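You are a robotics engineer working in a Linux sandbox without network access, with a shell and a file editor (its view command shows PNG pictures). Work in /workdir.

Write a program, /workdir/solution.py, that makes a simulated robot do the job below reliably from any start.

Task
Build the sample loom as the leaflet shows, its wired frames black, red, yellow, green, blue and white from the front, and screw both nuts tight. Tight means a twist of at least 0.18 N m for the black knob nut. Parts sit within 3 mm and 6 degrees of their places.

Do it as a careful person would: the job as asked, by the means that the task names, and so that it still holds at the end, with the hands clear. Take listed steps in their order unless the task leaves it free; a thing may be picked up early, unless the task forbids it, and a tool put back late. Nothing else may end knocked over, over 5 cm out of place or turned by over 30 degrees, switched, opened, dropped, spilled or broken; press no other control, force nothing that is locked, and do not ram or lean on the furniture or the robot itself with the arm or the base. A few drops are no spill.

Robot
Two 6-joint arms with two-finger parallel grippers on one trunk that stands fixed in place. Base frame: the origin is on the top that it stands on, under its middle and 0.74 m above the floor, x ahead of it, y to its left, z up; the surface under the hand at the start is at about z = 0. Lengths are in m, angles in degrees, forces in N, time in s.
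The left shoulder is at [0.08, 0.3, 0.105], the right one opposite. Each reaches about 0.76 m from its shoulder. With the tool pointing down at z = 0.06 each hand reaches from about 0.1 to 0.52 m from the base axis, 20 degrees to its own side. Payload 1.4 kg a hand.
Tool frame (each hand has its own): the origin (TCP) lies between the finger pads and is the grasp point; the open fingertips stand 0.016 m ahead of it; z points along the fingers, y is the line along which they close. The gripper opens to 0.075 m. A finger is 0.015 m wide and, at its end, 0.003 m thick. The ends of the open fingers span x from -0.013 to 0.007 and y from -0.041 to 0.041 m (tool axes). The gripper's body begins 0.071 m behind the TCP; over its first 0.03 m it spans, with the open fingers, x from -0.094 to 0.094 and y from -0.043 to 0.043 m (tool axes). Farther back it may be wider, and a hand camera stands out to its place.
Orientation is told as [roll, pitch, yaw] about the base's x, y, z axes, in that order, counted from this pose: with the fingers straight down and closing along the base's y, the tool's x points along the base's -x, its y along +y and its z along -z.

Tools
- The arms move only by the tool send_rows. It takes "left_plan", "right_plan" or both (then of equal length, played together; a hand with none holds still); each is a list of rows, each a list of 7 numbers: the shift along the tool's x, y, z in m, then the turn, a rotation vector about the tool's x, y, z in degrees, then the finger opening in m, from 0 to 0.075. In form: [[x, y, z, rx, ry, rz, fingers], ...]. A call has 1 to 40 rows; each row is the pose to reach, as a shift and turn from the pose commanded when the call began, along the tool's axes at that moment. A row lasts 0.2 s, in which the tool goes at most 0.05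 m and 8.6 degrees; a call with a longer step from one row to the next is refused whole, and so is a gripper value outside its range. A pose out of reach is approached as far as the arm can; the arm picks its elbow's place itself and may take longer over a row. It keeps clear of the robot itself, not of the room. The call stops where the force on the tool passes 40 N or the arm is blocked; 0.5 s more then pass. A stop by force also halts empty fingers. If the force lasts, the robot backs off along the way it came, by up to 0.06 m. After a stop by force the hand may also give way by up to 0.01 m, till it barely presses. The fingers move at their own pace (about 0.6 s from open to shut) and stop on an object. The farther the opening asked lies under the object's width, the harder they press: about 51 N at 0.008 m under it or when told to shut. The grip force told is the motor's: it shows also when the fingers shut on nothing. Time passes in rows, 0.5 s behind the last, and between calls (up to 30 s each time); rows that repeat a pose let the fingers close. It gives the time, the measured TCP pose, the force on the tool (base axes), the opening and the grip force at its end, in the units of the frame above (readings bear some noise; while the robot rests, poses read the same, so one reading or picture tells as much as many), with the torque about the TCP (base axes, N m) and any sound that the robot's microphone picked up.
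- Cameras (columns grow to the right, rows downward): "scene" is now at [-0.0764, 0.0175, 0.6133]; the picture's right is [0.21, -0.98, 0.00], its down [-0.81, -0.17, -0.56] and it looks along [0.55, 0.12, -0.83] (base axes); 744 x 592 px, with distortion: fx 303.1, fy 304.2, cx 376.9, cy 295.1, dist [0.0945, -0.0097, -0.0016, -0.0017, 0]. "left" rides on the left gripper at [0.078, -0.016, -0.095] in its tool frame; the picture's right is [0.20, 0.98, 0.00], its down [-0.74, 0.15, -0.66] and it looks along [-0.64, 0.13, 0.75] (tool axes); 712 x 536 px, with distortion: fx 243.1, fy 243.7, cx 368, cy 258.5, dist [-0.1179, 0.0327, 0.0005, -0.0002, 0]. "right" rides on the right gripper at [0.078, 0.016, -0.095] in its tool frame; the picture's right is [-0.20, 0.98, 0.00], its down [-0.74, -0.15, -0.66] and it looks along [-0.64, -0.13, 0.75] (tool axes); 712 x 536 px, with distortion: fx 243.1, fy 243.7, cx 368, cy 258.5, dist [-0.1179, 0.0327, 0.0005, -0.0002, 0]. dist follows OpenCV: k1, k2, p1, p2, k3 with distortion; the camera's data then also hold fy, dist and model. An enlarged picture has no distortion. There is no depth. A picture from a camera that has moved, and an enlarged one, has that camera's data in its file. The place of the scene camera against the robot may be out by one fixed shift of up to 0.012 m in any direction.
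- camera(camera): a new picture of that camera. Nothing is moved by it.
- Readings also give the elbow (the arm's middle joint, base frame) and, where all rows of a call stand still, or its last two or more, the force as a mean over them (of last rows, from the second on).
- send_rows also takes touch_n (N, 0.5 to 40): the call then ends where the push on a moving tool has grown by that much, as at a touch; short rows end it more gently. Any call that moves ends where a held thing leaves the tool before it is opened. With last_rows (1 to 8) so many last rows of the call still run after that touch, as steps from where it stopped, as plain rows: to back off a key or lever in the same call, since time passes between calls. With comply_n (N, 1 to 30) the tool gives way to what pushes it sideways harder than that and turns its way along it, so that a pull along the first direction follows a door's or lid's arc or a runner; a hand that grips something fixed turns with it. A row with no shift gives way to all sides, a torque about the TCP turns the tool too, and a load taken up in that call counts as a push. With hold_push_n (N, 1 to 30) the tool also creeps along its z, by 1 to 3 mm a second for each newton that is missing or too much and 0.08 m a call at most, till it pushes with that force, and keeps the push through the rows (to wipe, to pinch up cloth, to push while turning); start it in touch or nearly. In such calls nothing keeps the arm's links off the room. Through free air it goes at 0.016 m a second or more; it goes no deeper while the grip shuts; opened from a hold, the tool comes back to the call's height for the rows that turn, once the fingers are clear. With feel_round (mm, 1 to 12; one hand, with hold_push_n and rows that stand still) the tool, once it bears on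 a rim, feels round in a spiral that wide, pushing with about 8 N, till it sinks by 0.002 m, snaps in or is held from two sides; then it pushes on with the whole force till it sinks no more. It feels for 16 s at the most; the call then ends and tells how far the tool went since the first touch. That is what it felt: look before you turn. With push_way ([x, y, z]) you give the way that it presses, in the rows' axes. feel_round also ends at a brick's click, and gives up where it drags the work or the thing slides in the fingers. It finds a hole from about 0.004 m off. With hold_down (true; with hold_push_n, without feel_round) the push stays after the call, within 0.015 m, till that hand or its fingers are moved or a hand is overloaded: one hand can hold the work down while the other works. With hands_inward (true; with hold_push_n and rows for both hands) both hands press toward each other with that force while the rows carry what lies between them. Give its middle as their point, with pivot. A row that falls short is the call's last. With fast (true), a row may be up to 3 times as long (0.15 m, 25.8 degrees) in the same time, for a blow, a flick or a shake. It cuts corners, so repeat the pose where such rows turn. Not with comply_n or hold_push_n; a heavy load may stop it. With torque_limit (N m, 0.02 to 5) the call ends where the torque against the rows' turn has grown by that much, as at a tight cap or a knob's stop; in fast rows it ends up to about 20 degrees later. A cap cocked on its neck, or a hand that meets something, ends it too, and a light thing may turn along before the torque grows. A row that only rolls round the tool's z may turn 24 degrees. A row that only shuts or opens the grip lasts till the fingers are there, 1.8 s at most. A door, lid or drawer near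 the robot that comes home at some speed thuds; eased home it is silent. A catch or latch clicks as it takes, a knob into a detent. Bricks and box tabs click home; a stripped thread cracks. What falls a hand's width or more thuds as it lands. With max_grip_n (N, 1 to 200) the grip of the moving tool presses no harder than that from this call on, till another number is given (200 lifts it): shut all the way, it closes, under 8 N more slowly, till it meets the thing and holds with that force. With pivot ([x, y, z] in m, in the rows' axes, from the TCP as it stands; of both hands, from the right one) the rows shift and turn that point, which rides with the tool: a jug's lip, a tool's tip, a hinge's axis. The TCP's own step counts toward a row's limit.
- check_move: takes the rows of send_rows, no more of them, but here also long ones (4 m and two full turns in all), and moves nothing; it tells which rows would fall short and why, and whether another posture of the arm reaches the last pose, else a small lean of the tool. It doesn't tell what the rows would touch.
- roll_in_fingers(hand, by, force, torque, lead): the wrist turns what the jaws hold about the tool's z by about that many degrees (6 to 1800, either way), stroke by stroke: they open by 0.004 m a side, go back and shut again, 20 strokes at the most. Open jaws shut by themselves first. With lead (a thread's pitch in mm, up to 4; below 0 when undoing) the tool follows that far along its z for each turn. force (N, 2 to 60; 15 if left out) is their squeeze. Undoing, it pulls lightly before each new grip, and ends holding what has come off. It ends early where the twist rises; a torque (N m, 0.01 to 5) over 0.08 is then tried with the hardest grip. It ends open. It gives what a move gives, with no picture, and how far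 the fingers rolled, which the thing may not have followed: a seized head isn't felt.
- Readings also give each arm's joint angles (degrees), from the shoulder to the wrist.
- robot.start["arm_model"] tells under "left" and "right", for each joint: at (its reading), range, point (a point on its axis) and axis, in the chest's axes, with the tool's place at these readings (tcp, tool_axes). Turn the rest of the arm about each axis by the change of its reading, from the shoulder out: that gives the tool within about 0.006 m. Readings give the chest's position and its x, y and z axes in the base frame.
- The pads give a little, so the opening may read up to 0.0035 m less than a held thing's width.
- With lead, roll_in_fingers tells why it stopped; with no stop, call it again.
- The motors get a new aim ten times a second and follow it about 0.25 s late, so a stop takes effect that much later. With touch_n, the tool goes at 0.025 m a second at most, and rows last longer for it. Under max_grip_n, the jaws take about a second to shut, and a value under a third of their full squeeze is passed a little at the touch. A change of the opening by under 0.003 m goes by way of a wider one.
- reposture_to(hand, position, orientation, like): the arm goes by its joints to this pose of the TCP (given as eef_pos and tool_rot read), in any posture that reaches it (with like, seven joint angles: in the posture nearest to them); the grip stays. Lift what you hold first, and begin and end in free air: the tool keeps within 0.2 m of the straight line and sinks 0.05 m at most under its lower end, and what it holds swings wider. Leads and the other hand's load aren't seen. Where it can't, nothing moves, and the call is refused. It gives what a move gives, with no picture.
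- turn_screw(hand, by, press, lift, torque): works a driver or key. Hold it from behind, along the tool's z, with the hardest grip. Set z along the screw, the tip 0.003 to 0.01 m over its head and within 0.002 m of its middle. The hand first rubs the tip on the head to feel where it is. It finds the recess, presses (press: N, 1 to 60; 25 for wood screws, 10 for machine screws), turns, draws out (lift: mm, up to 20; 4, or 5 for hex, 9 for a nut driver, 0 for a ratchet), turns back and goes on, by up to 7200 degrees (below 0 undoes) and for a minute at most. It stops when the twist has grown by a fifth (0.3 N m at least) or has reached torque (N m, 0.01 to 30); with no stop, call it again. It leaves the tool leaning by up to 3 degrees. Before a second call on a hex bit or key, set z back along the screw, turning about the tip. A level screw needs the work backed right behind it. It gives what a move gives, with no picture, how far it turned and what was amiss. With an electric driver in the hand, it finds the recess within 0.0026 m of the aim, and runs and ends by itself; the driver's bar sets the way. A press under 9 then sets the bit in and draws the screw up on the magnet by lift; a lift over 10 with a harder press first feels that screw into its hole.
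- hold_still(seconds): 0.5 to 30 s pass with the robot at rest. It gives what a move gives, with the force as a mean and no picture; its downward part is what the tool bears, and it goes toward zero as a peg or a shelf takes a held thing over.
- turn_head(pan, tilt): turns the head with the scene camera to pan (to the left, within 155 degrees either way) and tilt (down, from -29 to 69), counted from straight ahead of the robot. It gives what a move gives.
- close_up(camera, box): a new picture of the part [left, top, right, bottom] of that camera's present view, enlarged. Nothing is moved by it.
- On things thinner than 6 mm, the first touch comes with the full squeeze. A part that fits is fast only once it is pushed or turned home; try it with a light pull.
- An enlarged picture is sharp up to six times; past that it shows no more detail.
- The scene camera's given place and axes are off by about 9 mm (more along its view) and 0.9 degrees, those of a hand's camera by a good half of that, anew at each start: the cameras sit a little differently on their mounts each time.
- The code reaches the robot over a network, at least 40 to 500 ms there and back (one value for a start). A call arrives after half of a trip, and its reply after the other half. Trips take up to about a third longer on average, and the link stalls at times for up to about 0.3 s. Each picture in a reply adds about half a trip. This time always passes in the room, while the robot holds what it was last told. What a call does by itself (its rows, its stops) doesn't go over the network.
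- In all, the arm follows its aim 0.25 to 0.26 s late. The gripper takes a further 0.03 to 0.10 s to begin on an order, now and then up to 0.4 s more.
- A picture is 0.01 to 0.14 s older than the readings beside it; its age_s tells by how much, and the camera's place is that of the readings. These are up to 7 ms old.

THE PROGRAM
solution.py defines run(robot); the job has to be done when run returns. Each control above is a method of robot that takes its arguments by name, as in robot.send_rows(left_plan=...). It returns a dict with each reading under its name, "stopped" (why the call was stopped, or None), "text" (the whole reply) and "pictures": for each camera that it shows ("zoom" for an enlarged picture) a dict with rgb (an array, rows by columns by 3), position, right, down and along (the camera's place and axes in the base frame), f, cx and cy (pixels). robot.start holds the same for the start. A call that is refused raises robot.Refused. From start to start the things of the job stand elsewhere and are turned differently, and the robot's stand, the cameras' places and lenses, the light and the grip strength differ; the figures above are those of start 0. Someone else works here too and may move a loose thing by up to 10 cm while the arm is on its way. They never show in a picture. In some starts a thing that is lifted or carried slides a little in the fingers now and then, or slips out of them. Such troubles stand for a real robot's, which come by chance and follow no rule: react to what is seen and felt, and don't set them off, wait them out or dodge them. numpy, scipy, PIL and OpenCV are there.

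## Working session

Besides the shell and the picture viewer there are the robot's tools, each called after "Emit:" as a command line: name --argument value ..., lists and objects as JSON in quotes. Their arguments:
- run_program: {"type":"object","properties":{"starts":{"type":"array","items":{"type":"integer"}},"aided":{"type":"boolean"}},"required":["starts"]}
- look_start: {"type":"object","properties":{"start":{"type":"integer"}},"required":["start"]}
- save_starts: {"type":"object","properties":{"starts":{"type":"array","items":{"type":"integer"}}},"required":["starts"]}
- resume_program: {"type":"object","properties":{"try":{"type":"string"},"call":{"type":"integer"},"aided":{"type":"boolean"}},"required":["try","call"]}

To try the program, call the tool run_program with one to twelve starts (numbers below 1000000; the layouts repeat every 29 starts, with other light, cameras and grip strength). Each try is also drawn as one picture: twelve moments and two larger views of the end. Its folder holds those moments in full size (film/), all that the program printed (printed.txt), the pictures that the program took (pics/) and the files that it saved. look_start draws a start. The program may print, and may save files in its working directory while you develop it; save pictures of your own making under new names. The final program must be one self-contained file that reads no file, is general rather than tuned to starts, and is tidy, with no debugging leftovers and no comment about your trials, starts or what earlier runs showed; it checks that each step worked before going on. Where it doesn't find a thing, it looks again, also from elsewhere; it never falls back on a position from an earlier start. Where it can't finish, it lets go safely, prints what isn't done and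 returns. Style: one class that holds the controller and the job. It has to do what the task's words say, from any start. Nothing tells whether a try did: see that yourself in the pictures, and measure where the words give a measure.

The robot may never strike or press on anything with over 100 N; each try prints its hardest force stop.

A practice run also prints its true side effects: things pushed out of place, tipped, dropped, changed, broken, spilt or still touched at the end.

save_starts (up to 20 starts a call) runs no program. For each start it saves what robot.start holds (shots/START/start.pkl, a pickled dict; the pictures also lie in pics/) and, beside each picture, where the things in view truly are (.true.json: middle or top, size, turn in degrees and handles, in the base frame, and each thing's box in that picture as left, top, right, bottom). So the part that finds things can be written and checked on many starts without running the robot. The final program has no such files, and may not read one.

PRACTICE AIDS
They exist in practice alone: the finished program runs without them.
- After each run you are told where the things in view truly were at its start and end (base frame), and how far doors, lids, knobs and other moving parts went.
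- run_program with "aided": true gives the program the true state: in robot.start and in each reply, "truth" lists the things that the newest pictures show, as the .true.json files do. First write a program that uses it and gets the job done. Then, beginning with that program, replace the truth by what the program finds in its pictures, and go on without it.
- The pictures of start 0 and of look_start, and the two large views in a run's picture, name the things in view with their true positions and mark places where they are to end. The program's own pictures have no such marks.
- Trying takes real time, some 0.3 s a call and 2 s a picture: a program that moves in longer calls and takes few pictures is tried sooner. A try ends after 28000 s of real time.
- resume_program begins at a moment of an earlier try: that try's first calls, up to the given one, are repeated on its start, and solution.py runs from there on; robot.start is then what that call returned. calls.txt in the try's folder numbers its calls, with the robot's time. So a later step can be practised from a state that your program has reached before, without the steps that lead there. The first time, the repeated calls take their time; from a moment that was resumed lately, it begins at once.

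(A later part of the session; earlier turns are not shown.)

```bash
cd /workdir; ls; ls src dev runs; wc -l src/*.py; cat src/a_geometry.py src/b_solids.py
```

```text
dev
pics
runs
shots
solution.py
src
start0
dev:
__pycache__
a.png
a1.png
a2.png
b.png
ba.py
build.py
dims.pkl
dl.py
f1.py
f2.py
f3.py
f4.py
f5.py
fing.pkl
g1.py
g2.py
g3.py
h1.py
h2.py
k0.py
lib.py
m0.png
m1.py
m12.png
m18.png
m2.py
m24.png
m3.py
m4.py
m6.png
mont.py
p1.py
pm.py
reach.py
summ.py
t1.py
vt.py

runs:
003_start3
004_start24
005_start0
006_start3
007_start3
008_start3
008_start8
009_start3

src:
a_geometry.py
b_solids.py
c_kit.py
d_vision.py
  152 src/a_geometry.py
  123 src/b_solids.py
  154 src/c_kit.py
  259 src/d_vision.py
  688 total
"""Builds the sample loom with two soft arms, by looking at every step.

The parts are known as solids. Their edges are fitted to the cameras' pictures, which tells where
they are and where each hand truly is; the hands then close the gap that is seen.
Lengths are in metres and angles in degrees, but the drawings of the parts are in millimetres.
"""
import itertools
from types import SimpleNamespace

import cv2
import numpy as np
from scipy.linalg import block_diag
from scipy.spatial.transform import Rotation

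MM = 0.001
DEG = np.pi / 180


# ---------------------------------------------------------------- poses

def rot(axis, angle):
    """Rotation about 'x', 'y' or 'z'; angle may be an array."""
    angle = np.asarray(angle, float) * DEG
    k = 'xyz'.index(axis)
    i, j = (k + 1) % 3, (k + 2) % 3
    R = np.zeros(angle.shape + (3, 3))
    R[..., k, k] = 1
    R[..., i, i] = R[..., j, j] = np.cos(angle)
    R[..., j, i] = np.sin(angle)
    R[..., i, j] = -np.sin(angle)
    return R


def pose(place=(0, 0, 0), R=np.eye(3)):
    place, R = np.asarray(place, float), np.asarray(R, float)
    T = np.zeros(np.broadcast_shapes(place.shape[:-1], R.shape[:-2]) + (4, 4))
    T[..., :3, :3], T[..., :3, 3], T[..., 3, 3] = R, place, 1
    return T


def inverse(T):
    R = np.swapaxes(T[..., :3, :3], -1, -2)
    return pose(-(R @ T[..., :3, 3:])[..., 0], R)


def carry(T, points):
    """Points of a body in the frame that the body's pose T is told in."""
    return points @ np.swapaxes(T[..., :3, :3], -1, -2) + T[..., None, :3, 3]


def nudge(step):
    """The pose for a shift and a rotation vector (radians)."""
    step = np.asarray(step, float)
    return pose(step[..., :3], Rotation.from_rotvec(step[..., 3:]).as_matrix())


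def gap(A, B):
    """The shift and rotation vector (radians), in A's axes, that lead from A to B."""
    D = inverse(A) @ B
    return np.concatenate([D[..., :3, 3], Rotation.from_matrix(D[..., :3, :3]).as_rotvec()], -1)


def between(A, B, shares):
    return A @ nudge(np.outer(shares, gap(A, B)))


def raised(T, height):
    return pose((0, 0, height)) @ T


def heading(T):
    return np.arctan2(T[1, 0], T[0, 0]) / DEG


def unit(v):
    return v / np.maximum(np.linalg.norm(v, axis=-1, keepdims=True), 1e-12)


def spread(shift, turn):
    """Covariance of a pose from its deviations in millimetres and degrees."""
    return np.diag(np.r_[np.ones(3) * shift * MM, np.ones(3) * turn * DEG] ** 2)


# ---------------------------------------------------------------- the arm

SIDE = {'left': 1, 'right': -1}
DOWN = np.diag([-1.0, 1.0, -1.0])
FOOT = {hand: np.array([0.06, 0.3 * side, 0]) for hand, side in SIDE.items()}
SHOULDER = np.array([0.02, 0, 0.105])
UPPER_ARM = np.array([0, 0, 0.264])
FOREARM = np.array([0.245, 0, 0.06])
WRIST = np.array([0, 0, -0.074])
TOOL = np.array([0.044, 0, 0.1663])
BEND = np.arctan2(FOREARM[2], FOREARM[0]) / DEG
JOINT_LOW = np.array([-148, -88, BEND + 12, -88, -88, -118])
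JOINT_HIGH = np.array([148, 118, 175, 88, 88, 118])


def tool_pose(place, yaw=0.0, tilt=0.0):
    """The tool over a place; a positive tilt swings the fingers away from the hand's camera."""
    return pose(place, rot('z', yaw) @ rot('y', -np.asarray(tilt, float)) @ DOWN)


def arm_chain(hand, q):
    """Points on the six joint axes, those axes and the tool's pose at the joint angles q."""
    q = np.moveaxis(np.asarray(q, float), -1, 0)
    swing = rot('z', q[0])
    upper = swing @ rot('y', q[1])
    fore = swing @ rot('y', q[1] + q[2] - 90)
    wrist = swing @ rot('y', q[1] + q[2] + q[3] - 180)
    hand_axes = wrist @ rot('x', q[4])
    R = hand_axes @ rot('z', q[5]) @ DOWN
    shoulder = FOOT[hand] + swing @ SHOULDER
    elbow = shoulder + upper @ UPPER_ARM
    knuckle = elbow + fore @ FOREARM
    centre = knuckle + wrist @ WRIST
    points = np.stack([FOOT[hand] + 0 * centre, shoulder, elbow, knuckle, centre, centre], -2)
    axes = np.stack([swing[..., 2], *[swing[..., 1]] * 3, wrist[..., 0], hand_axes[..., 2]], -2)
    return points, axes, pose(centre + R @ TOOL, R)


def forward(hand, q):
    return arm_chain(hand, q)[2]


def jacobian(hand, q):
    """The tool's shift and turn, in its own axes, for each radian of each joint."""
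    points, axes, T = arm_chain(hand, q)
    return np.hstack([np.cross(axes, T[:3, 3] - points) @ T[:3, :3], axes @ T[:3, :3]]).T


def joint_angles(hand, T):
    """Joint angles, elbow up, for tool poses; the arm is stretched toward those out of reach."""
    centre = T[..., :3, 3] - T[..., :3, :3] @ TOOL - FOOT[hand]
    swing = np.arctan2(centre[..., 1], centre[..., 0]) / DEG
    R = rot('z', -swing) @ T[..., :3, :3] @ DOWN
    pitch = np.arctan2(R[..., 0, 2], R[..., 2, 2])
    lean = -np.arcsin(np.clip(R[..., 1, 2], -1, 1))
    roll = np.arctan2(R[..., 1, 0], R[..., 1, 1])
    out = np.hypot(centre[..., 0], centre[..., 1]) - WRIST[2] * np.sin(pitch) - SHOULDER[0]
    up = centre[..., 2] - WRIST[2] * np.cos(pitch) - SHOULDER[2]
    a, b = np.linalg.norm(UPPER_ARM), np.linalg.norm(FOREARM)
    elbow = np.arccos(np.clip((out ** 2 + up ** 2 - a * a - b * b) / (2 * a * b), -1, 1))
    q2 = (np.arctan2(out, up) - np.arctan2(b * np.sin(elbow), a + b * np.cos(elbow))) / DEG
    q3 = elbow / DEG + BEND
    return np.stack([swing, q2, q3, pitch / DEG + 180 - q2 - q3, lean / DEG, roll / DEG], -1)


def leeway(q):
    """Degrees left to the nearest end of a joint's range; below zero the pose is out of reach."""
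    return np.minimum(q - JOINT_LOW, JOINT_HIGH - q).min(-1)


# ---------------------------------------------------------------- solids

COLOURS = {
    'table': (140, 100, 55), 'cherry': (145, 90, 48), 'pine': (235, 178, 98), 'steel': (200, 175, 135),
    'post': (160, 118, 78), 'label': (200, 70, 52), 'hole': (45, 33, 22), 'knob': (68, 60, 47),
    'finger': (85, 74, 58), 'purple': (140, 100, 105), 'white': (235, 205, 158), 'blue': (72, 88, 115),
    'green': (82, 120, 60), 'yellow': (250, 180, 42), 'red': (178, 62, 48), 'black': (68, 60, 47),
    'paper': (255, 240, 200)}
MATERIALS = list(COLOURS)
CONVEX, CONCAVE, ROUND = range(3)


def prism(outline, axis, low, high, material, bevel=0.0, radius=0.0):
    """A convex outline drawn out along an axis; with a radius it stands for a cylinder."""
    k = 'xyz'.index(axis)
    ends = [np.insert(np.asarray(outline, float), k, end, axis=1) * MM for end in (low, high)]
    return loft(*ends, material, bevel, radius)


def loft(first, second, material, bevel=0.0, radius=0.0):
    """The convex solid between two outlines: its planes, and its edges with the faces they join."""
    middle = (first.mean(0) + second.mean(0)) / 2
    ahead = np.roll(first, -1, 0)
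    normals = [np.cross(ahead - first, second - first)]
    normals += [np.cross(end[1] - end[0], end[2] - end[0])[None] for end in (first, second)]
    anchors = np.vstack([first, first[:1], second[:1]])
    normals = unit(np.vstack(normals))
    normals *= np.sign(((anchors - middle) * normals).sum(1))[:, None]
    edges = []
    for i in range(len(first)):
        edges.append((first[i - 1], first[i], normals[:-2][i - 1], normals[-2], bevel * MM, CONVEX))
        edges.append((second[i - 1], second[i], normals[:-2][i - 1], normals[-1], bevel * MM, CONVEX))
        if not radius:
            edges.append((first[i], second[i], normals[:-2][i - 1], normals[i], bevel * MM, CONVEX))
    if radius:
        a, b = first.mean(0), second.mean(0)
        edges += [(*ends, normals[0], normals[0], radius * MM, ROUND) for ends in ((a, b), (b, a))]
    return SimpleNamespace(normals=normals, offsets=(normals * anchors).sum(1), edges=edges,
                           corners=np.vstack([first, second]), material=MATERIALS.index(material))


def box(x, y, z, material, bevel=0.0):
    """Each extent is a pair of ends, or one number for a half width about zero."""
    x, y, z = [(-e, e) if np.isscalar(e) else e for e in (x, y, z)]
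    return prism([(x[0], y[0]), (x[1], y[0]), (x[1], y[1]), (x[0], y[1])], 'z', *z, material, bevel)


def polygon(centre, radius, sides):
    turn = (np.arange(sides) + 0.5) * 2 * np.pi / sides
    return np.add(centre, np.c_[np.cos(turn), np.sin(turn)] * radius / np.cos(np.pi / sides))


def cylinder(centre, radius, axis, low, high, material, bevel=0.0, sides=16):
    return prism(polygon(centre, radius, sides), axis, low, high, material, bevel, radius)


def depth_outside(shape, points):
    """How far points lie outside a shape, or a little less; below zero they are inside."""
    beyond = points.astype('f4') @ shape.normals.T - shape.offsets
    return np.maximum.reduceat(beyond, shape.starts, axis=-1).min(-1)


def make_shape(solids, spacing=2.0):
    """Joins solids into one shape, with sample points along the edges that remain on its outside."""
    counts = [len(s.offsets) for s in solids]
    corners = np.vstack([s.corners for s in solids])
    shape = SimpleNamespace(
        normals=np.vstack([s.normals for s in solids]).astype('f4'),
        offsets=np.concatenate([s.offsets for s in solids]).astype('f4'),
        starts=np.cumsum([0] + counts[:-1]), owner=np.repeat(np.arange(len(solids)), counts),
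        materials=np.array([s.material for s in solids]), corners=corners,
        low=corners.min(0), high=corners.max(0))
    a, b, n1, n2, radius, kind = map(np.array, zip(*[e for s in solids for e in s.edges]))
    length = np.linalg.norm(b - a, axis=1)
    number = np.maximum(1, np.round(length / (spacing * MM))).astype(int)
    edge = np.repeat(np.arange(len(a)), number)
    share = np.concatenate([(np.arange(n) + 0.5) / n for n in number])
    points = a[edge] + (b - a)[edge] * share[:, None]
    n1, n2, radius, kind = n1[edge], n2[edge], radius[edge], kind[edge]
    skew = (n1 * n2).sum(1, keepdims=True)
    off1, off2 = unit(n1 - skew * n2), unit(n2 - skew * n1)
    covered1, covered2, buried = [depth_outside(shape, points + 0.04 * MM * way) < 0
                                  for way in (n1 - off2, n2 - off1, unit(n1 + n2))]
    concave = (covered1 != covered2) & buried
    keep = (kind == ROUND) | concave | ~(covered1 | covered2 | buried)
    concave &= kind != ROUND
    n1, n2 = [np.where((concave & covered)[:, None], -n, n) for covered, n in ((covered1, n1), (covered2, n2))]
    radius, kind = np.where(concave, 0, radius), np.where(concave, CONCAVE, kind)
    inset = np.where(kind == CONVEX, radius, 0)[:, None] * (n1 + n2) / np.maximum(1 + skew, 0.2)
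    shape.edges = SimpleNamespace(
        points=(points - inset)[keep], along=unit(b - a)[edge][keep], n1=n1[keep], n2=n2[keep],
        radius=radius[keep], kind=kind[keep], number=edge[keep], share=share[keep],
        length=(length / number)[edge][keep], slack=(np.where(kind == ROUND, 0.04, 0.6) * radius + 0.15 * MM)[keep])
    return shape


def cast(origin, rays, bodies):
    """Where rays first meet the bodies (shape, pose) or the table: distance, material, normal, body."""
    distance = np.where(rays[:, 2] < 0, -origin[2] / np.minimum(rays[:, 2], -1e-6), 9.0)
    material, met = np.zeros(len(rays), int), np.full(len(rays), -1)
    normal = np.tile([0.0, 0.0, 1.0], (len(rays), 1))
    for index, (shape, T) in enumerate(bodies):
        start, ways = (origin - T[:3, 3]) @ T[:3, :3], rays @ T[:3, :3] + 1e-12
        slabs = (np.stack([shape.low, shape.high]) - start)[:, None] / ways
        near, far = slabs.min(0).max(1), slabs.max(0).min(1)
        which = np.flatnonzero((near <= far) & (far > 0) & (near < distance))
        if not len(which):
            continue
        slope = ways[which].astype('f4') @ shape.normals.T + np.float32(1e-12)
        reach = (shape.offsets - shape.normals @ start.astype('f4')) / slope
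        entries = np.where(slope < 0, reach, -9)
        enter = np.maximum.reduceat(entries, shape.starts, axis=1)
        leave = np.minimum.reduceat(np.where(slope < 0, 9, reach), shape.starts, axis=1)
        enter[(enter > leave) | (enter < 0)] = 99
        solid, first = enter.argmin(1), enter.min(1)
        hit = first < distance[which]
        which, solid = which[hit], solid[hit]
        plane = np.where(shape.owner == solid[:, None], entries[hit], -99).argmax(1)
        distance[which], material[which], met[which] = first[hit], shape.materials[solid], index
        normal[which] = shape.normals[plane] @ T[:3, :3].T
    return distance, material, normal, met
```

```bash
cd /workdir; cat src/c_kit.py src/d_vision.py
```

```text
# ---------------------------------------------------------------- the kit and the hands, in millimetres

FRAMES = ('black', 'red', 'yellow', 'green', 'blue', 'white')
SLOTS = (-42, -24, -8, 8, 24, 42)
RACK_SLOTS = np.arange(6) * 35 - 87.5
STAND_SLOTS = (-26, 26)
GROOVE, STUD = 71, 101
BOTH = (1, -1)


def draw_base():
    solids = [box(137, 115, (0, 16), 'cherry', 2), box((-132.5, -112), 40, (16, 16.1), 'label')]
    for side in BOTH:
        y, post = side * GROOVE, (0, side * STUD)
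        solids += [box(124.5, (y + s * 6.5, y + s * 14.3), (16, 26), 'cherry') for s in BOTH]
        solids += [box((s * 124.5, s * 132.7), (y - 14.3, y + 14.3), (16, 26), 'cherry') for s in BOTH]
        solids += [cylinder(post, 8.5, 'z', 16, 131.2, 'post'), cylinder(post, 8.5, 'z', 131.2, 131.3, 'steel'),
                   cylinder(post, 3.8, 'z', 131.3, 155, 'steel', 0.4, 12)]
    return solids


def draw_side():
    def column(a, b, top, chamfer=(0, 0)):
        right = [(b, top - 1.7), (b - 1.7, top)] if chamfer[1] else [(b, top)]
        left = [(a + 1.7, top), (a, top - 1.7)] if chamfer[0] else [(a, top)]
        return np.array([(a, 0), (b, 0), *right, *left])

    tooth = (1, 1)
    half = [column(4.65, 11.35, 30), column(11.35, 20.65, 115, tooth), column(20.65, 27.35, 30),
            column(27.35, 38.65, 115, tooth), column(38.65, 45.35, 30), column(45.35, 56, 82, tooth),
            column(56, 74.7, 52, (0, 1)), column(74.7, 85.3, 30), column(85.3, 106.7, 64, tooth),
            column(106.7, 115.3, 48), column(115.3, 124, 64, tooth)]
    outlines = [column(-4.65, 4.65, 115, tooth)] + [outline * [s, 1] for outline in half for s in BOTH]
    return [prism(outline, 'y', -6, 6, 'pine', 0.2) for outline in outlines]


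def draw_frame(colour):
    solids = [box(3, 54, (0, 10), colour, 0.6), box(3, 54, (52, 62), colour, 0.6), box(3, 11, (62, 82), colour, 0.6)]
    for s in BOTH:
        solids += [box(5, (s * 54, s * 64), (0, 62), colour, 0.8), box(3, (s * 64, s * 81), (0, 62), colour, 0.6)]
    return solids


def draw_beam(material, radius):
    solids = [cylinder((0, 0), radius, 'y', -54, 54, material)]
    for s in BOTH:
        solids += [prism(polygon((0, 0), 16, 8), 'y', s * 54, s * 62.3, 'cherry'),
                   cylinder((0, 0), 4.5, 'y', s * 62.3, s * 82.6, 'steel', sides=12)]
    return solids


def draw_rack():
    ends = np.c_[np.r_[-103.4, RACK_SLOTS + 3.5], np.r_[RACK_SLOTS - 3.5, 103.4]]
    return [box(103.4, 79, (0, 6), 'cherry', 0.8)] + [
        box(x, (s * 67, s * 79), (6, 26), 'cherry', 0.8) for x in ends for s in BOTH]


def draw_stand():
    return [box(89.5, 44, (0, 6), 'cherry', 0.8)] + [
        box((s * 70, s * 89.5), y, (6, 26), 'cherry', 0.8) for y in ((-44, -33), (-19, 19), (33, 44)) for s in BOTH]


def make_kind(solids, hull, rest=0.0):
    """A shape with the boxes that enclose it and the height of its origin when it rests on the table."""
    shape = make_shape(solids)
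    ends = np.array([[(-e, e) if np.isscalar(e) else sorted(e) for e in extents] for extents in hull]) * MM
    shape.middles, shape.halves, shape.rest = ends.mean(2), np.diff(ends)[..., 0] / 2, rest * MM
    grids = [np.array(list(itertools.product(*[np.linspace(a, b, int((b - a) / 0.012) + 2) for a, b in extents])))
             for extents in ends]
    shape.balls = np.pad(np.vstack(grids), ((0, 0), (0, 1)))
    return shape


def make_kit():
    frame_hull = [(3, 81, (0, 62)), (3, 11, (62, 82))] + [(5, (s * 54, s * 64), (0, 62)) for s in BOTH]
    beam_ends = [(17, (s * 54, s * 62.3), 16) for s in BOTH] + [(5, 83, 5)]
    kit = {colour: make_kind(draw_frame(colour), frame_hull) for colour in FRAMES}
    kit['base'] = make_kind(draw_base(), [(137, 115, (0, 16))] + [extents for s in BOTH for extents in (
        (133, (s * 56, s * 86), (16, 26)), (8.5, (s * 92.5, s * 109.5), (16, 131)), (4, (s * 97, s * 105), (131, 155)))])
    kit['side'] = make_kind(draw_side(), [(124, 6, (0, 52)), (56, 6, (52, 82)), (38.7, 6, (82, 115))] + [
        ((s * 85, s * 124), 6, (52, 64)) for s in BOTH])
    kit['bar'] = make_kind([box(8, 64, 8, 'pine', 1.4)] + [box(4, (s * 64, s * 81), 4, 'pine', 0.3) for s in BOTH],
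                           [(8, 64, 8), (4, 81, 4)], 8)
    kit['cloth'] = make_kind(draw_beam('cherry', 11.3), [(11, 54, 11)] + beam_ends, 16)
    kit['warp'] = make_kind(draw_beam('purple', 14), [(14, 54, 14)] + beam_ends, 16)
    kit['rail'] = make_kind([box(20, 115, 6, 'cherry')] + [
        cylinder((0, s * STUD), 4.75, 'z', 6, 6.1, 'hole', sides=20) for s in BOTH], [(20, 115, 6)], 6)
    kit['nut'] = make_kind([cylinder((0, 0), 15, 'z', -8, 7.5, 'knob', 0.8, 32),
                            cylinder((0, 0), 4.3, 'z', 7.5, 7.6, 'hole')], [(14, 7, 8), (7, 14, 8), (11, 11, 8)], 8)
    kit['rack'] = make_kind(draw_rack(), [(104, 79, (0, 6))] + [(104, (s * 67, s * 79), (6, 26)) for s in BOTH])
    kit['stand'] = make_kind(draw_stand(), [(90, 44, (0, 6))] + [((s * 70, s * 90), 44, (6, 26)) for s in BOTH])
    kit['leaflet'] = make_kind([box((0, 1), 210, (0, 297), 'paper')], [((-3, 30), 213, (0, 300))])
    kit['mast'] = make_kind([cylinder((0, 0), 55, 'z', 0, 10, 'finger'), cylinder((0, 0), 24, 'z', 10, 400, 'finger')],
                            [(52, 52, (0, 15)), (36, 36, (15, 600))])
    kit['foot'] = make_kind([box(36, 100, (0, 8), 'finger'), cylinder((0, 0), 38, 'z', 8, 140, 'finger')],
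                            [(38, 100, (0, 10)), (48, 48, (10, 160))])
    return kit


FINGER_LEVELS = (16, 2.5, -14.4, -46, -59)


def finger_section(z, wide):
    """A finger's far edge, near edge and thickness at a level of the tool's z; one of each pair is the wider."""
    far = np.interp(-z, (-16, -2.5, 100), (-3.9, -16.5, -89.3) if wide else (-3.9, -15.2, -70.5))
    return far, 6.1 + (0.08 if wide else 0.11) * (16 - z), np.interp(-z, (-16, 14.4, 46, 59), (3.4, 6.5, 16.1, 19.8))


def draw_finger(hand, side, levels):
    rings = []
    for z in levels:
        far, near, thick = finger_section(z, side == SIDE[hand])
        rings.append(np.array([(far, 0, z), (near, 0, z), (near, side * thick, z), (far, side * thick, z)]) * MM)
    return [loft(a, b, 'finger', 0.3) for a, b in zip(rings, rings[1:])]


def draw_palm():
    return [box((-94, 15), 50, (-101, -66), 'finger'), cylinder((-44, 0), 34, 'z', -210, -101, 'finger')]


def hand_balls(mount, opening):
    """Balls (centre, radius) that fill the fingers, the gripper's body and its camera."""
    half, balls = opening / MM / 2, []
    for z in (14.5, 9, 3, -5, -14, -24, -35, -47, -58):
        far, near, thick = finger_section(z, True)
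        for x in np.linspace(far + thick / 4, near - thick / 4, int((near - far) / (thick + 2)) + 2):
            balls += [(x, s * (half + thick / 2), z, thick / 2) for s in BOTH]
    breadth = max(43, half + 20) - 11
    balls += [(x, y, -78, 12) for x in np.linspace(-83, 2, 7) for y in np.linspace(-breadth, breadth, 6)]
    balls += [(-44, 0, -112, 42), (-44, 0, -145, 38), (-44, 0, -180, 48), (-85, 0, -105, 20)]
    camera = mount[:3, 3] / MM - 12 * mount[:3, 2]
    balls += [(*camera, 20)] + [(*place, 9) for place in np.linspace(camera, (-15, 0, -135), 7)]
    return np.array(balls) * MM


def clearance(tools, balls, obstacles, table=True):
    """The least gap between the balls, carried by each tool pose, and the obstacles (shape, pose)."""
    points, radii = carry(tools, balls[:, :3]).astype('f4'), balls[:, 3].astype('f4')
    least = (points[..., 2] - radii).min(-1) if table else np.full(len(tools), 1.0, 'f4')
    low, high = points.min(1) - 0.06, points.max(1) + 0.06
    for shape, T in obstacles:
        middles, extents = carry(T, shape.middles), shape.halves @ np.abs(T[:3, :3].T)
        near = ((low[:, None] < middles + extents) & (high[:, None] > middles - extents)).all(-1)
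        which = np.flatnonzero(near.any(1))
        if not len(which):
            continue
        local = T[:3, :3].T.astype('f4') @ np.swapaxes(points[which] - T[:3, 3].astype('f4'), 1, 2)
        for middle, half in zip(shape.middles[near.any(0)].astype('f4'), shape.halves[near.any(0)].astype('f4')):
            beyond = np.abs(local - middle[:, None]) - half[:, None]
            distance = np.sqrt((np.maximum(beyond, 0) ** 2).sum(1)) + np.minimum(beyond.max(1), 0)
            least[which] = np.minimum(least[which], (distance - radii).min(1))
    return least

# ---------------------------------------------------------------- fitting shapes to pictures

LUMA = np.array([0.3, 0.5, 0.2], 'f4')
LOG_COLOURS = np.log(np.array(list(COLOURS.values())) + 15.0)
REACH = 7


def make_body(name, T, cov=np.zeros((6, 6)), shape=None, parent=None):
    """Something with a pose on its parent, and that pose's covariance in its own axes."""
    return SimpleNamespace(name=name, T=T, cov=cov, shape=shape, parent=parent)


def place_of(body):
    return body.T if body.parent is None else place_of(body.parent) @ body.T


def lineage(body):
    return [] if body is None else [body] + lineage(body.parent)


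def make_shot(picture, camera):
    return SimpleNamespace(
        image=picture['rgb'].astype('f4'), camera=camera, blurred={},
        focal=np.array([picture['f'], picture.get('fy', picture['f'])]),
        centre=np.array([picture['cx'], picture['cy']]), dist=picture.get('dist', np.zeros(5)),
        size=np.array(picture['rgb'].shape[1::-1]))


def pixels(shot, points, camera=None):
    """Where points of the base frame lie in a picture; those out of view lie far outside it."""
    camera = place_of(shot.camera) if camera is None else camera
    local = (points - camera[:3, 3]) @ camera[:3, :3]
    flat = local[..., :2] / np.maximum(local[..., 2:], 1e-3)
    flat *= np.minimum(1, 2.4 / np.maximum(np.linalg.norm(flat, axis=-1, keepdims=True), 1e-9))
    x, y = flat[..., 0], flat[..., 1]
    k1, k2, p1, p2, k3 = shot.dist
    r = x * x + y * y
    grow = 1 + r * (k1 + r * (k2 + r * k3))
    bent = np.stack([x * grow + 2 * p1 * x * y + p2 * (r + 2 * x * x),
                     y * grow + p1 * (r + 2 * y * y) + 2 * p2 * x * y], -1)
    return bent * shot.focal + shot.centre


def in_picture(shot, spots, border=4):
    return ((spots > border) & (spots < shot.size - 1 - border)).all(-1)


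def colours_at(shot, spots, blur):
    if blur not in shot.blurred:
        shot.blurred[blur] = cv2.GaussianBlur(shot.image, (0, 0), blur)
    grid = spots.reshape(len(spots), -1, 2).astype('f4')
    found = cv2.remap(shot.blurred[blur], grid, None, cv2.INTER_LINEAR, borderMode=cv2.BORDER_REPLICATE)
    return found.reshape(spots.shape[:-1] + (3,))


def contour(edges, T, eye):
    """The edge samples as they show from a point: places, outward ways, directions, and which face it."""
    eye = (eye - T[:3, 3]) @ T[:3, :3]
    sight = edges.points - eye
    sight -= edges.along * (sight * edges.along).sum(1, keepdims=True)
    across = unit(np.cross(edges.along, sight))
    front1, front2 = (edges.n1 * sight).sum(1) < 0, (edges.n2 * sight).sum(1) < 0
    out = unit(edges.n1 + edges.n2)
    rim = front1 != front2
    out[rim] = (across * np.sign((across * out).sum(1, keepdims=True)))[rim]
    curved = edges.kind == ROUND
    sine = np.minimum(edges.radius / np.maximum(np.linalg.norm(sight, axis=1), 1e-6), 0.9)[:, None]
    out[curved] = (across * np.sqrt(1 - sine ** 2) - unit(sight) * sine)[curved]
    facing = curved | np.where(edges.kind == CONCAVE, front1 & front2, front1 | front2)
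    return carry(T, edges.points + out * edges.radius[:, None]), out @ T[:3, :3].T, edges.along @ T[:3, :3].T, facing


def visible_edges(shot, targets, scenery, scale, most=600):
    """Sample points on the targets' edges that the camera sees, with the change of colour to expect."""
    eye = place_of(shot.camera)[:3, 3]
    rows = []
    for index, body in enumerate(targets):
        edges = body.shape.edges
        points, out, along, facing = contour(edges, place_of(body), eye)
        spots = pixels(shot, points)
        stretch = np.linalg.norm(pixels(shot, points + along * edges.length[:, None]) - spots, axis=1)
        stretch *= facing & in_picture(shot, spots)
        run = np.cumsum(stretch)
        keep = np.flatnonzero(np.diff(run // max(2 + 1.5 * scale, run[-1] / (2 * most)), prepend=0) > 0)
        rows.append((points[keep], out[keep], along[keep], np.full(len(keep), index), keep,
                     edges.number[keep] + 1000 * index, edges.kind[keep], edges.slack[keep]))
    points, out, along, owner, sample, edge, kind, slack = [np.concatenate(column) for column in zip(*rows)]
    bodies = [(body.shape, place_of(body)) for body in scenery]
    sight = points + out * (slack[:, None] + 0.2 * MM) - eye
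    length = np.linalg.norm(sight, axis=1)
    seen = cast(eye, unit(sight), bodies)[0] > length - 0.3 * MM
    points, along, owner, sample, edge, kind, slack, length = [
        a[seen] for a in (points, along, owner, sample, edge, kind, slack, length)]
    spots = pixels(shot, points)
    across = unit(np.cross(along, points - eye))
    normal = unit(pixels(shot, points + along * 1e-5) - spots)[:, ::-1] * [1, -1]
    zoom = ((pixels(shot, points + across * 1e-5) - spots) * normal).sum(1) / 1e-5
    step = across * (np.sign(zoom) * np.maximum(1.2 * scale / (np.abs(zoom) + 1), slack))[:, None]
    (far1, stuff1, face1, _), (far2, stuff2, face2, _) = [
        cast(eye, unit(points + sign * step - eye), bodies) for sign in (1, -1)]
    change = LOG_COLOURS[stuff1] - LOG_COLOURS[stuff2]
    brighter = change @ LUMA
    tint = change - change.mean(1, keepdims=True)
    tint = 2.0 * unit(tint) * np.minimum(1, np.linalg.norm(tint, axis=1, keepdims=True) / 0.2)
    lean = np.clip(brighter / 0.9 + 0.45 * (face1[:, 2] - face2[:, 2]), -1, 1)
    distinct = (stuff1 != stuff2) | ((face1 * face2).sum(1) < 0.9) | (np.abs(far1 - far2) > 6 * MM)
    keep = distinct & (np.minimum(far1, far2) > length - 0.012 - 8 * np.linalg.norm(step, axis=1))
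    crowd = np.bincount(edge[keep], minlength=edge.max(initial=0) + 1)[edge]
    weight = np.where(kind == CONCAVE, 0.5, 1.0) / np.sqrt(1 + crowd / 8)
    local = np.zeros_like(points)
    for index, body in enumerate(targets):
        local[owner == index] = carry(inverse(place_of(body)), points[owner == index])
    return SimpleNamespace(
        local=local[keep], owner=owner[keep], sample=sample[keep], normal=normal[keep], weight=weight[keep],
        zoom=np.abs(zoom[keep]), unsigned=(1 / (1 + np.abs(lean)))[keep].astype('f4'),
        signed=(tint + (lean / (1 + np.abs(lean)))[:, None] * LUMA)[keep].astype('f4'))


def edge_motion(shot, marks, targets, free):
    """The samples' pixels, and how these move with each free body's whitened steps."""
    points = np.zeros_like(marks.local)
    for index, body in enumerate(targets):
        points[marks.owner == index] = carry(place_of(body), marks.local[marks.owner == index])
    spots = pixels(shot, points)
    slope = np.stack([pixels(shot, points + way * 1e-6) - spots for way in np.eye(3)], -1) / 1e-6
    columns = []
    for body, root in free:
        T = place_of(body)
        sign = np.array([any(b is body for b in lineage(t)) for t in targets], float)[marks.owner]
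        sign -= any(b is body for b in lineage(shot.camera))
        shift = slope @ T[:3, :3] * sign[:, None, None]
        columns.append(np.concatenate([shift, np.cross(carry(inverse(T), points)[:, None], shift)], -1) @ root)
    return spots, np.concatenate(columns, -1)


def edge_response(change, marks, rows=slice(None)):
    """How well relative changes of colour (sample, place, colour) agree with the edge expected."""
    return np.abs(change @ LUMA) * marks.unsigned[rows, None] + np.einsum('npc,nc->np', change, marks.signed[rows])


def saturate(response):
    response = np.maximum(response, 0) ** 2
    return response / (response + 0.12 ** 2)


def edge_candidates(shot, marks, spots, scale):
    """The best few edges across each sample: their offsets in pixels and their strengths."""
    steps = np.arange(-REACH - 2, REACH + 3) * scale
    tangent = marks.normal[:, ::-1] * [1, -1]
    grid = (spots[:, None, None] + steps[:, None, None] * marks.normal[:, None, None]
            + np.array([-1.5, 0, 1.5])[:, None] * scale * tangent[:, None, None])
    profile = colours_at(shot, grid, 0.6 * scale).mean(2)
    level = profile.mean(1, keepdims=True) + 15
    response = edge_response((profile[:, 2:] - profile[:, :-2]) / level, marks) * 1.5
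    before, here, after = response[:, :-2], response[:, 1:-1], response[:, 2:]
    strength = saturate(here) * ((here > before) & (here >= after))
    offset = steps[2:-2] + scale * 0.5 * (after - before) / np.maximum(2 * here - before - after, 1e-6)
    best = np.argsort(-strength, axis=1)[:, :3]
    return np.take_along_axis(offset, best, 1), np.take_along_axis(strength, best, 1)


def fit(shots, targets, scenery, rng, beam=6):
    """Moves the uncertain bodies and cameras until the targets' edges lie on those of the pictures.

    Returns the share of each target's outline that found an edge, the number of samples on it, and
    the fit's score. The poses are changed in place; the new covariances come with the result.
    """
    chains = [b for body in targets + [shot.camera for shot in shots] for b in lineage(body)]
    free = []
    for body in {id(b): b for b in chains if b.cov.any()}.values():
        values, vectors = np.linalg.eigh(body.cov)
        free.append((body, (vectors * np.sqrt(np.abs(values)))[:, values > 1e-13]))
    before = [body.T for body, _ in free]
    ends = np.cumsum([0] + [root.shape[1] for _, root in free])
    result = SimpleNamespace(support={b.name: 0.0 for b in targets}, count={b.name: 0 for b in targets},
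                             score=0.0, surprise=0.0, covs=[], before=list(zip([b for b, _ in free], before)))

    def move(state):
        for (body, root), T, a, b in zip(free, before, ends, ends[1:]):
            body.T = T @ nudge(root @ state[a:b])

    def outline(scales):
        views = [(shot, visible_edges(shot, targets, scenery, scale), scale) for shot, scale in zip(shots, scales)]
        return [view for view in views if len(view[1].owner) >= 5]

    def settle(state, views, widths):
        move(state)
        columns = []
        for shot, marks, scale in views:
            spots, motion = edge_motion(shot, marks, targets, free)
            offset, strength = edge_candidates(shot, marks, spots, scale)
            columns.append((np.einsum('na,nak->nk', marks.normal, motion), offset, strength, marks.weight,
                            marks.owner, np.hypot(0.8 * scale, 0.15 * MM * marks.zoom)))
        slope, offset, strength, weight, owner, blur = [np.concatenate(column) for column in zip(*columns)]
        step = np.zeros(len(state))
        for width in widths:
            near = strength * np.exp(-0.5 * ((offset - (slope @ step)[:, None]) / (width * blur[:, None])) ** 2)
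            share = near / (near.sum(1, keepdims=True) + 0.25) * (weight / blur ** 2 / width)[:, None]
            normal = np.eye(len(state)) + slope.T @ (slope * share.sum(1)[:, None])
            step = np.linalg.solve(normal, slope.T @ (share * offset).sum(1) - state)
        state, found = state + step, near.max(1)
        score = (weight * found).sum() / (weight.sum() + 10) - 0.002 * (state @ state)
        return SimpleNamespace(state=state, score=score, normal=normal, found=found, weight=weight, owner=owner)

    views = outline([1] * len(shots))
    if not views or not free:
        return result
    shots = [view[0] for view in views]
    doubt = [np.sqrt(np.median((edge_motion(shot, marks, targets, free)[1] ** 2).sum((1, 2))))
             for shot, marks, _ in views]
    level = int(np.clip(np.log2(max(doubt) / 4), 0, 2))
    ladder = [[min(2 ** k, 2 ** int(np.clip(np.log2(d / 4), 0, 2))) for d in doubt] for k in range(level, -1, -1)]
    views = outline(ladder[0]) if level else views
    if not views:
        return result
    trials = int(np.clip(12 * max(doubt) ** 2, 300, 12000))
    states = rng.standard_normal((trials, ends[-1])) * rng.uniform(0.3, 1.3, (trials, 1))
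    scores, shifts = -0.002 * (states ** 2).sum(1), []
    for shot, marks, scale in views:
        rows = np.unique(np.linspace(0, len(marks.owner) - 1, 200).astype(int))
        spots, motion = edge_motion(shot, marks, targets, free)
        moved = (spots[rows, :, None] + motion[rows] @ states.T).transpose(0, 2, 1).astype('f4')
        one, other = [colours_at(shot, moved + sign * 1.5 * scale * marks.normal[rows, None].astype('f4'), 0.8 * scale)
                      for sign in (1, -1)]
        found = saturate(0.6 * edge_response((one - other) / ((one + other) / 2 + 15), marks, rows))
        scores += marks.weight[rows] @ found / marks.weight[rows].sum() / len(views)
        shifts.append(moved[::10].transpose(1, 0, 2) / scale)
    shifts, guesses = np.concatenate(shifts, 1), [np.zeros(ends[-1])]
    for _ in range(beam):
        best = scores.argmax()
        guesses.append(states[best])
        scores[np.linalg.norm(shifts - shifts[best], axis=2).mean(1) < 2.5] = -9
    for scales in ladder:
        fits = []
        for state in guesses:
            move(state)
            own = outline(scales) if level else views
            if own:
                first = settle(state, own, np.geomspace(3, 1.3, 8))
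                fits.append(settle(first.state, own, np.geomspace(1.8, 1, 8)))
        fits.sort(key=lambda f: -f.score)
        guesses = [f.state for f in fits[:max(2, len(fits) // 2)]]
    move(guesses[0] if guesses else np.zeros(ends[-1]))
    views = outline([1] * len(shots))
    if not guesses or not views:
        move(np.zeros(ends[-1]))
        return result
    last = settle(guesses[0], views, np.geomspace(1.5, 1, 10))
    move(last.state)
    cov = np.linalg.inv(last.normal)
    result.covs = [(body, root @ cov[a:b, a:b] @ root.T) for (body, root), a, b in zip(free, ends, ends[1:])]
    result.score, result.surprise, result.views = last.score, np.sqrt(last.state @ last.state), views
    for index, body in enumerate(targets):
        own = last.owner == index
        result.count[body.name] = own.sum()
        result.support[body.name] = (last.found * last.weight)[own].sum() / (last.weight[own].sum() + 1)
    return result
```

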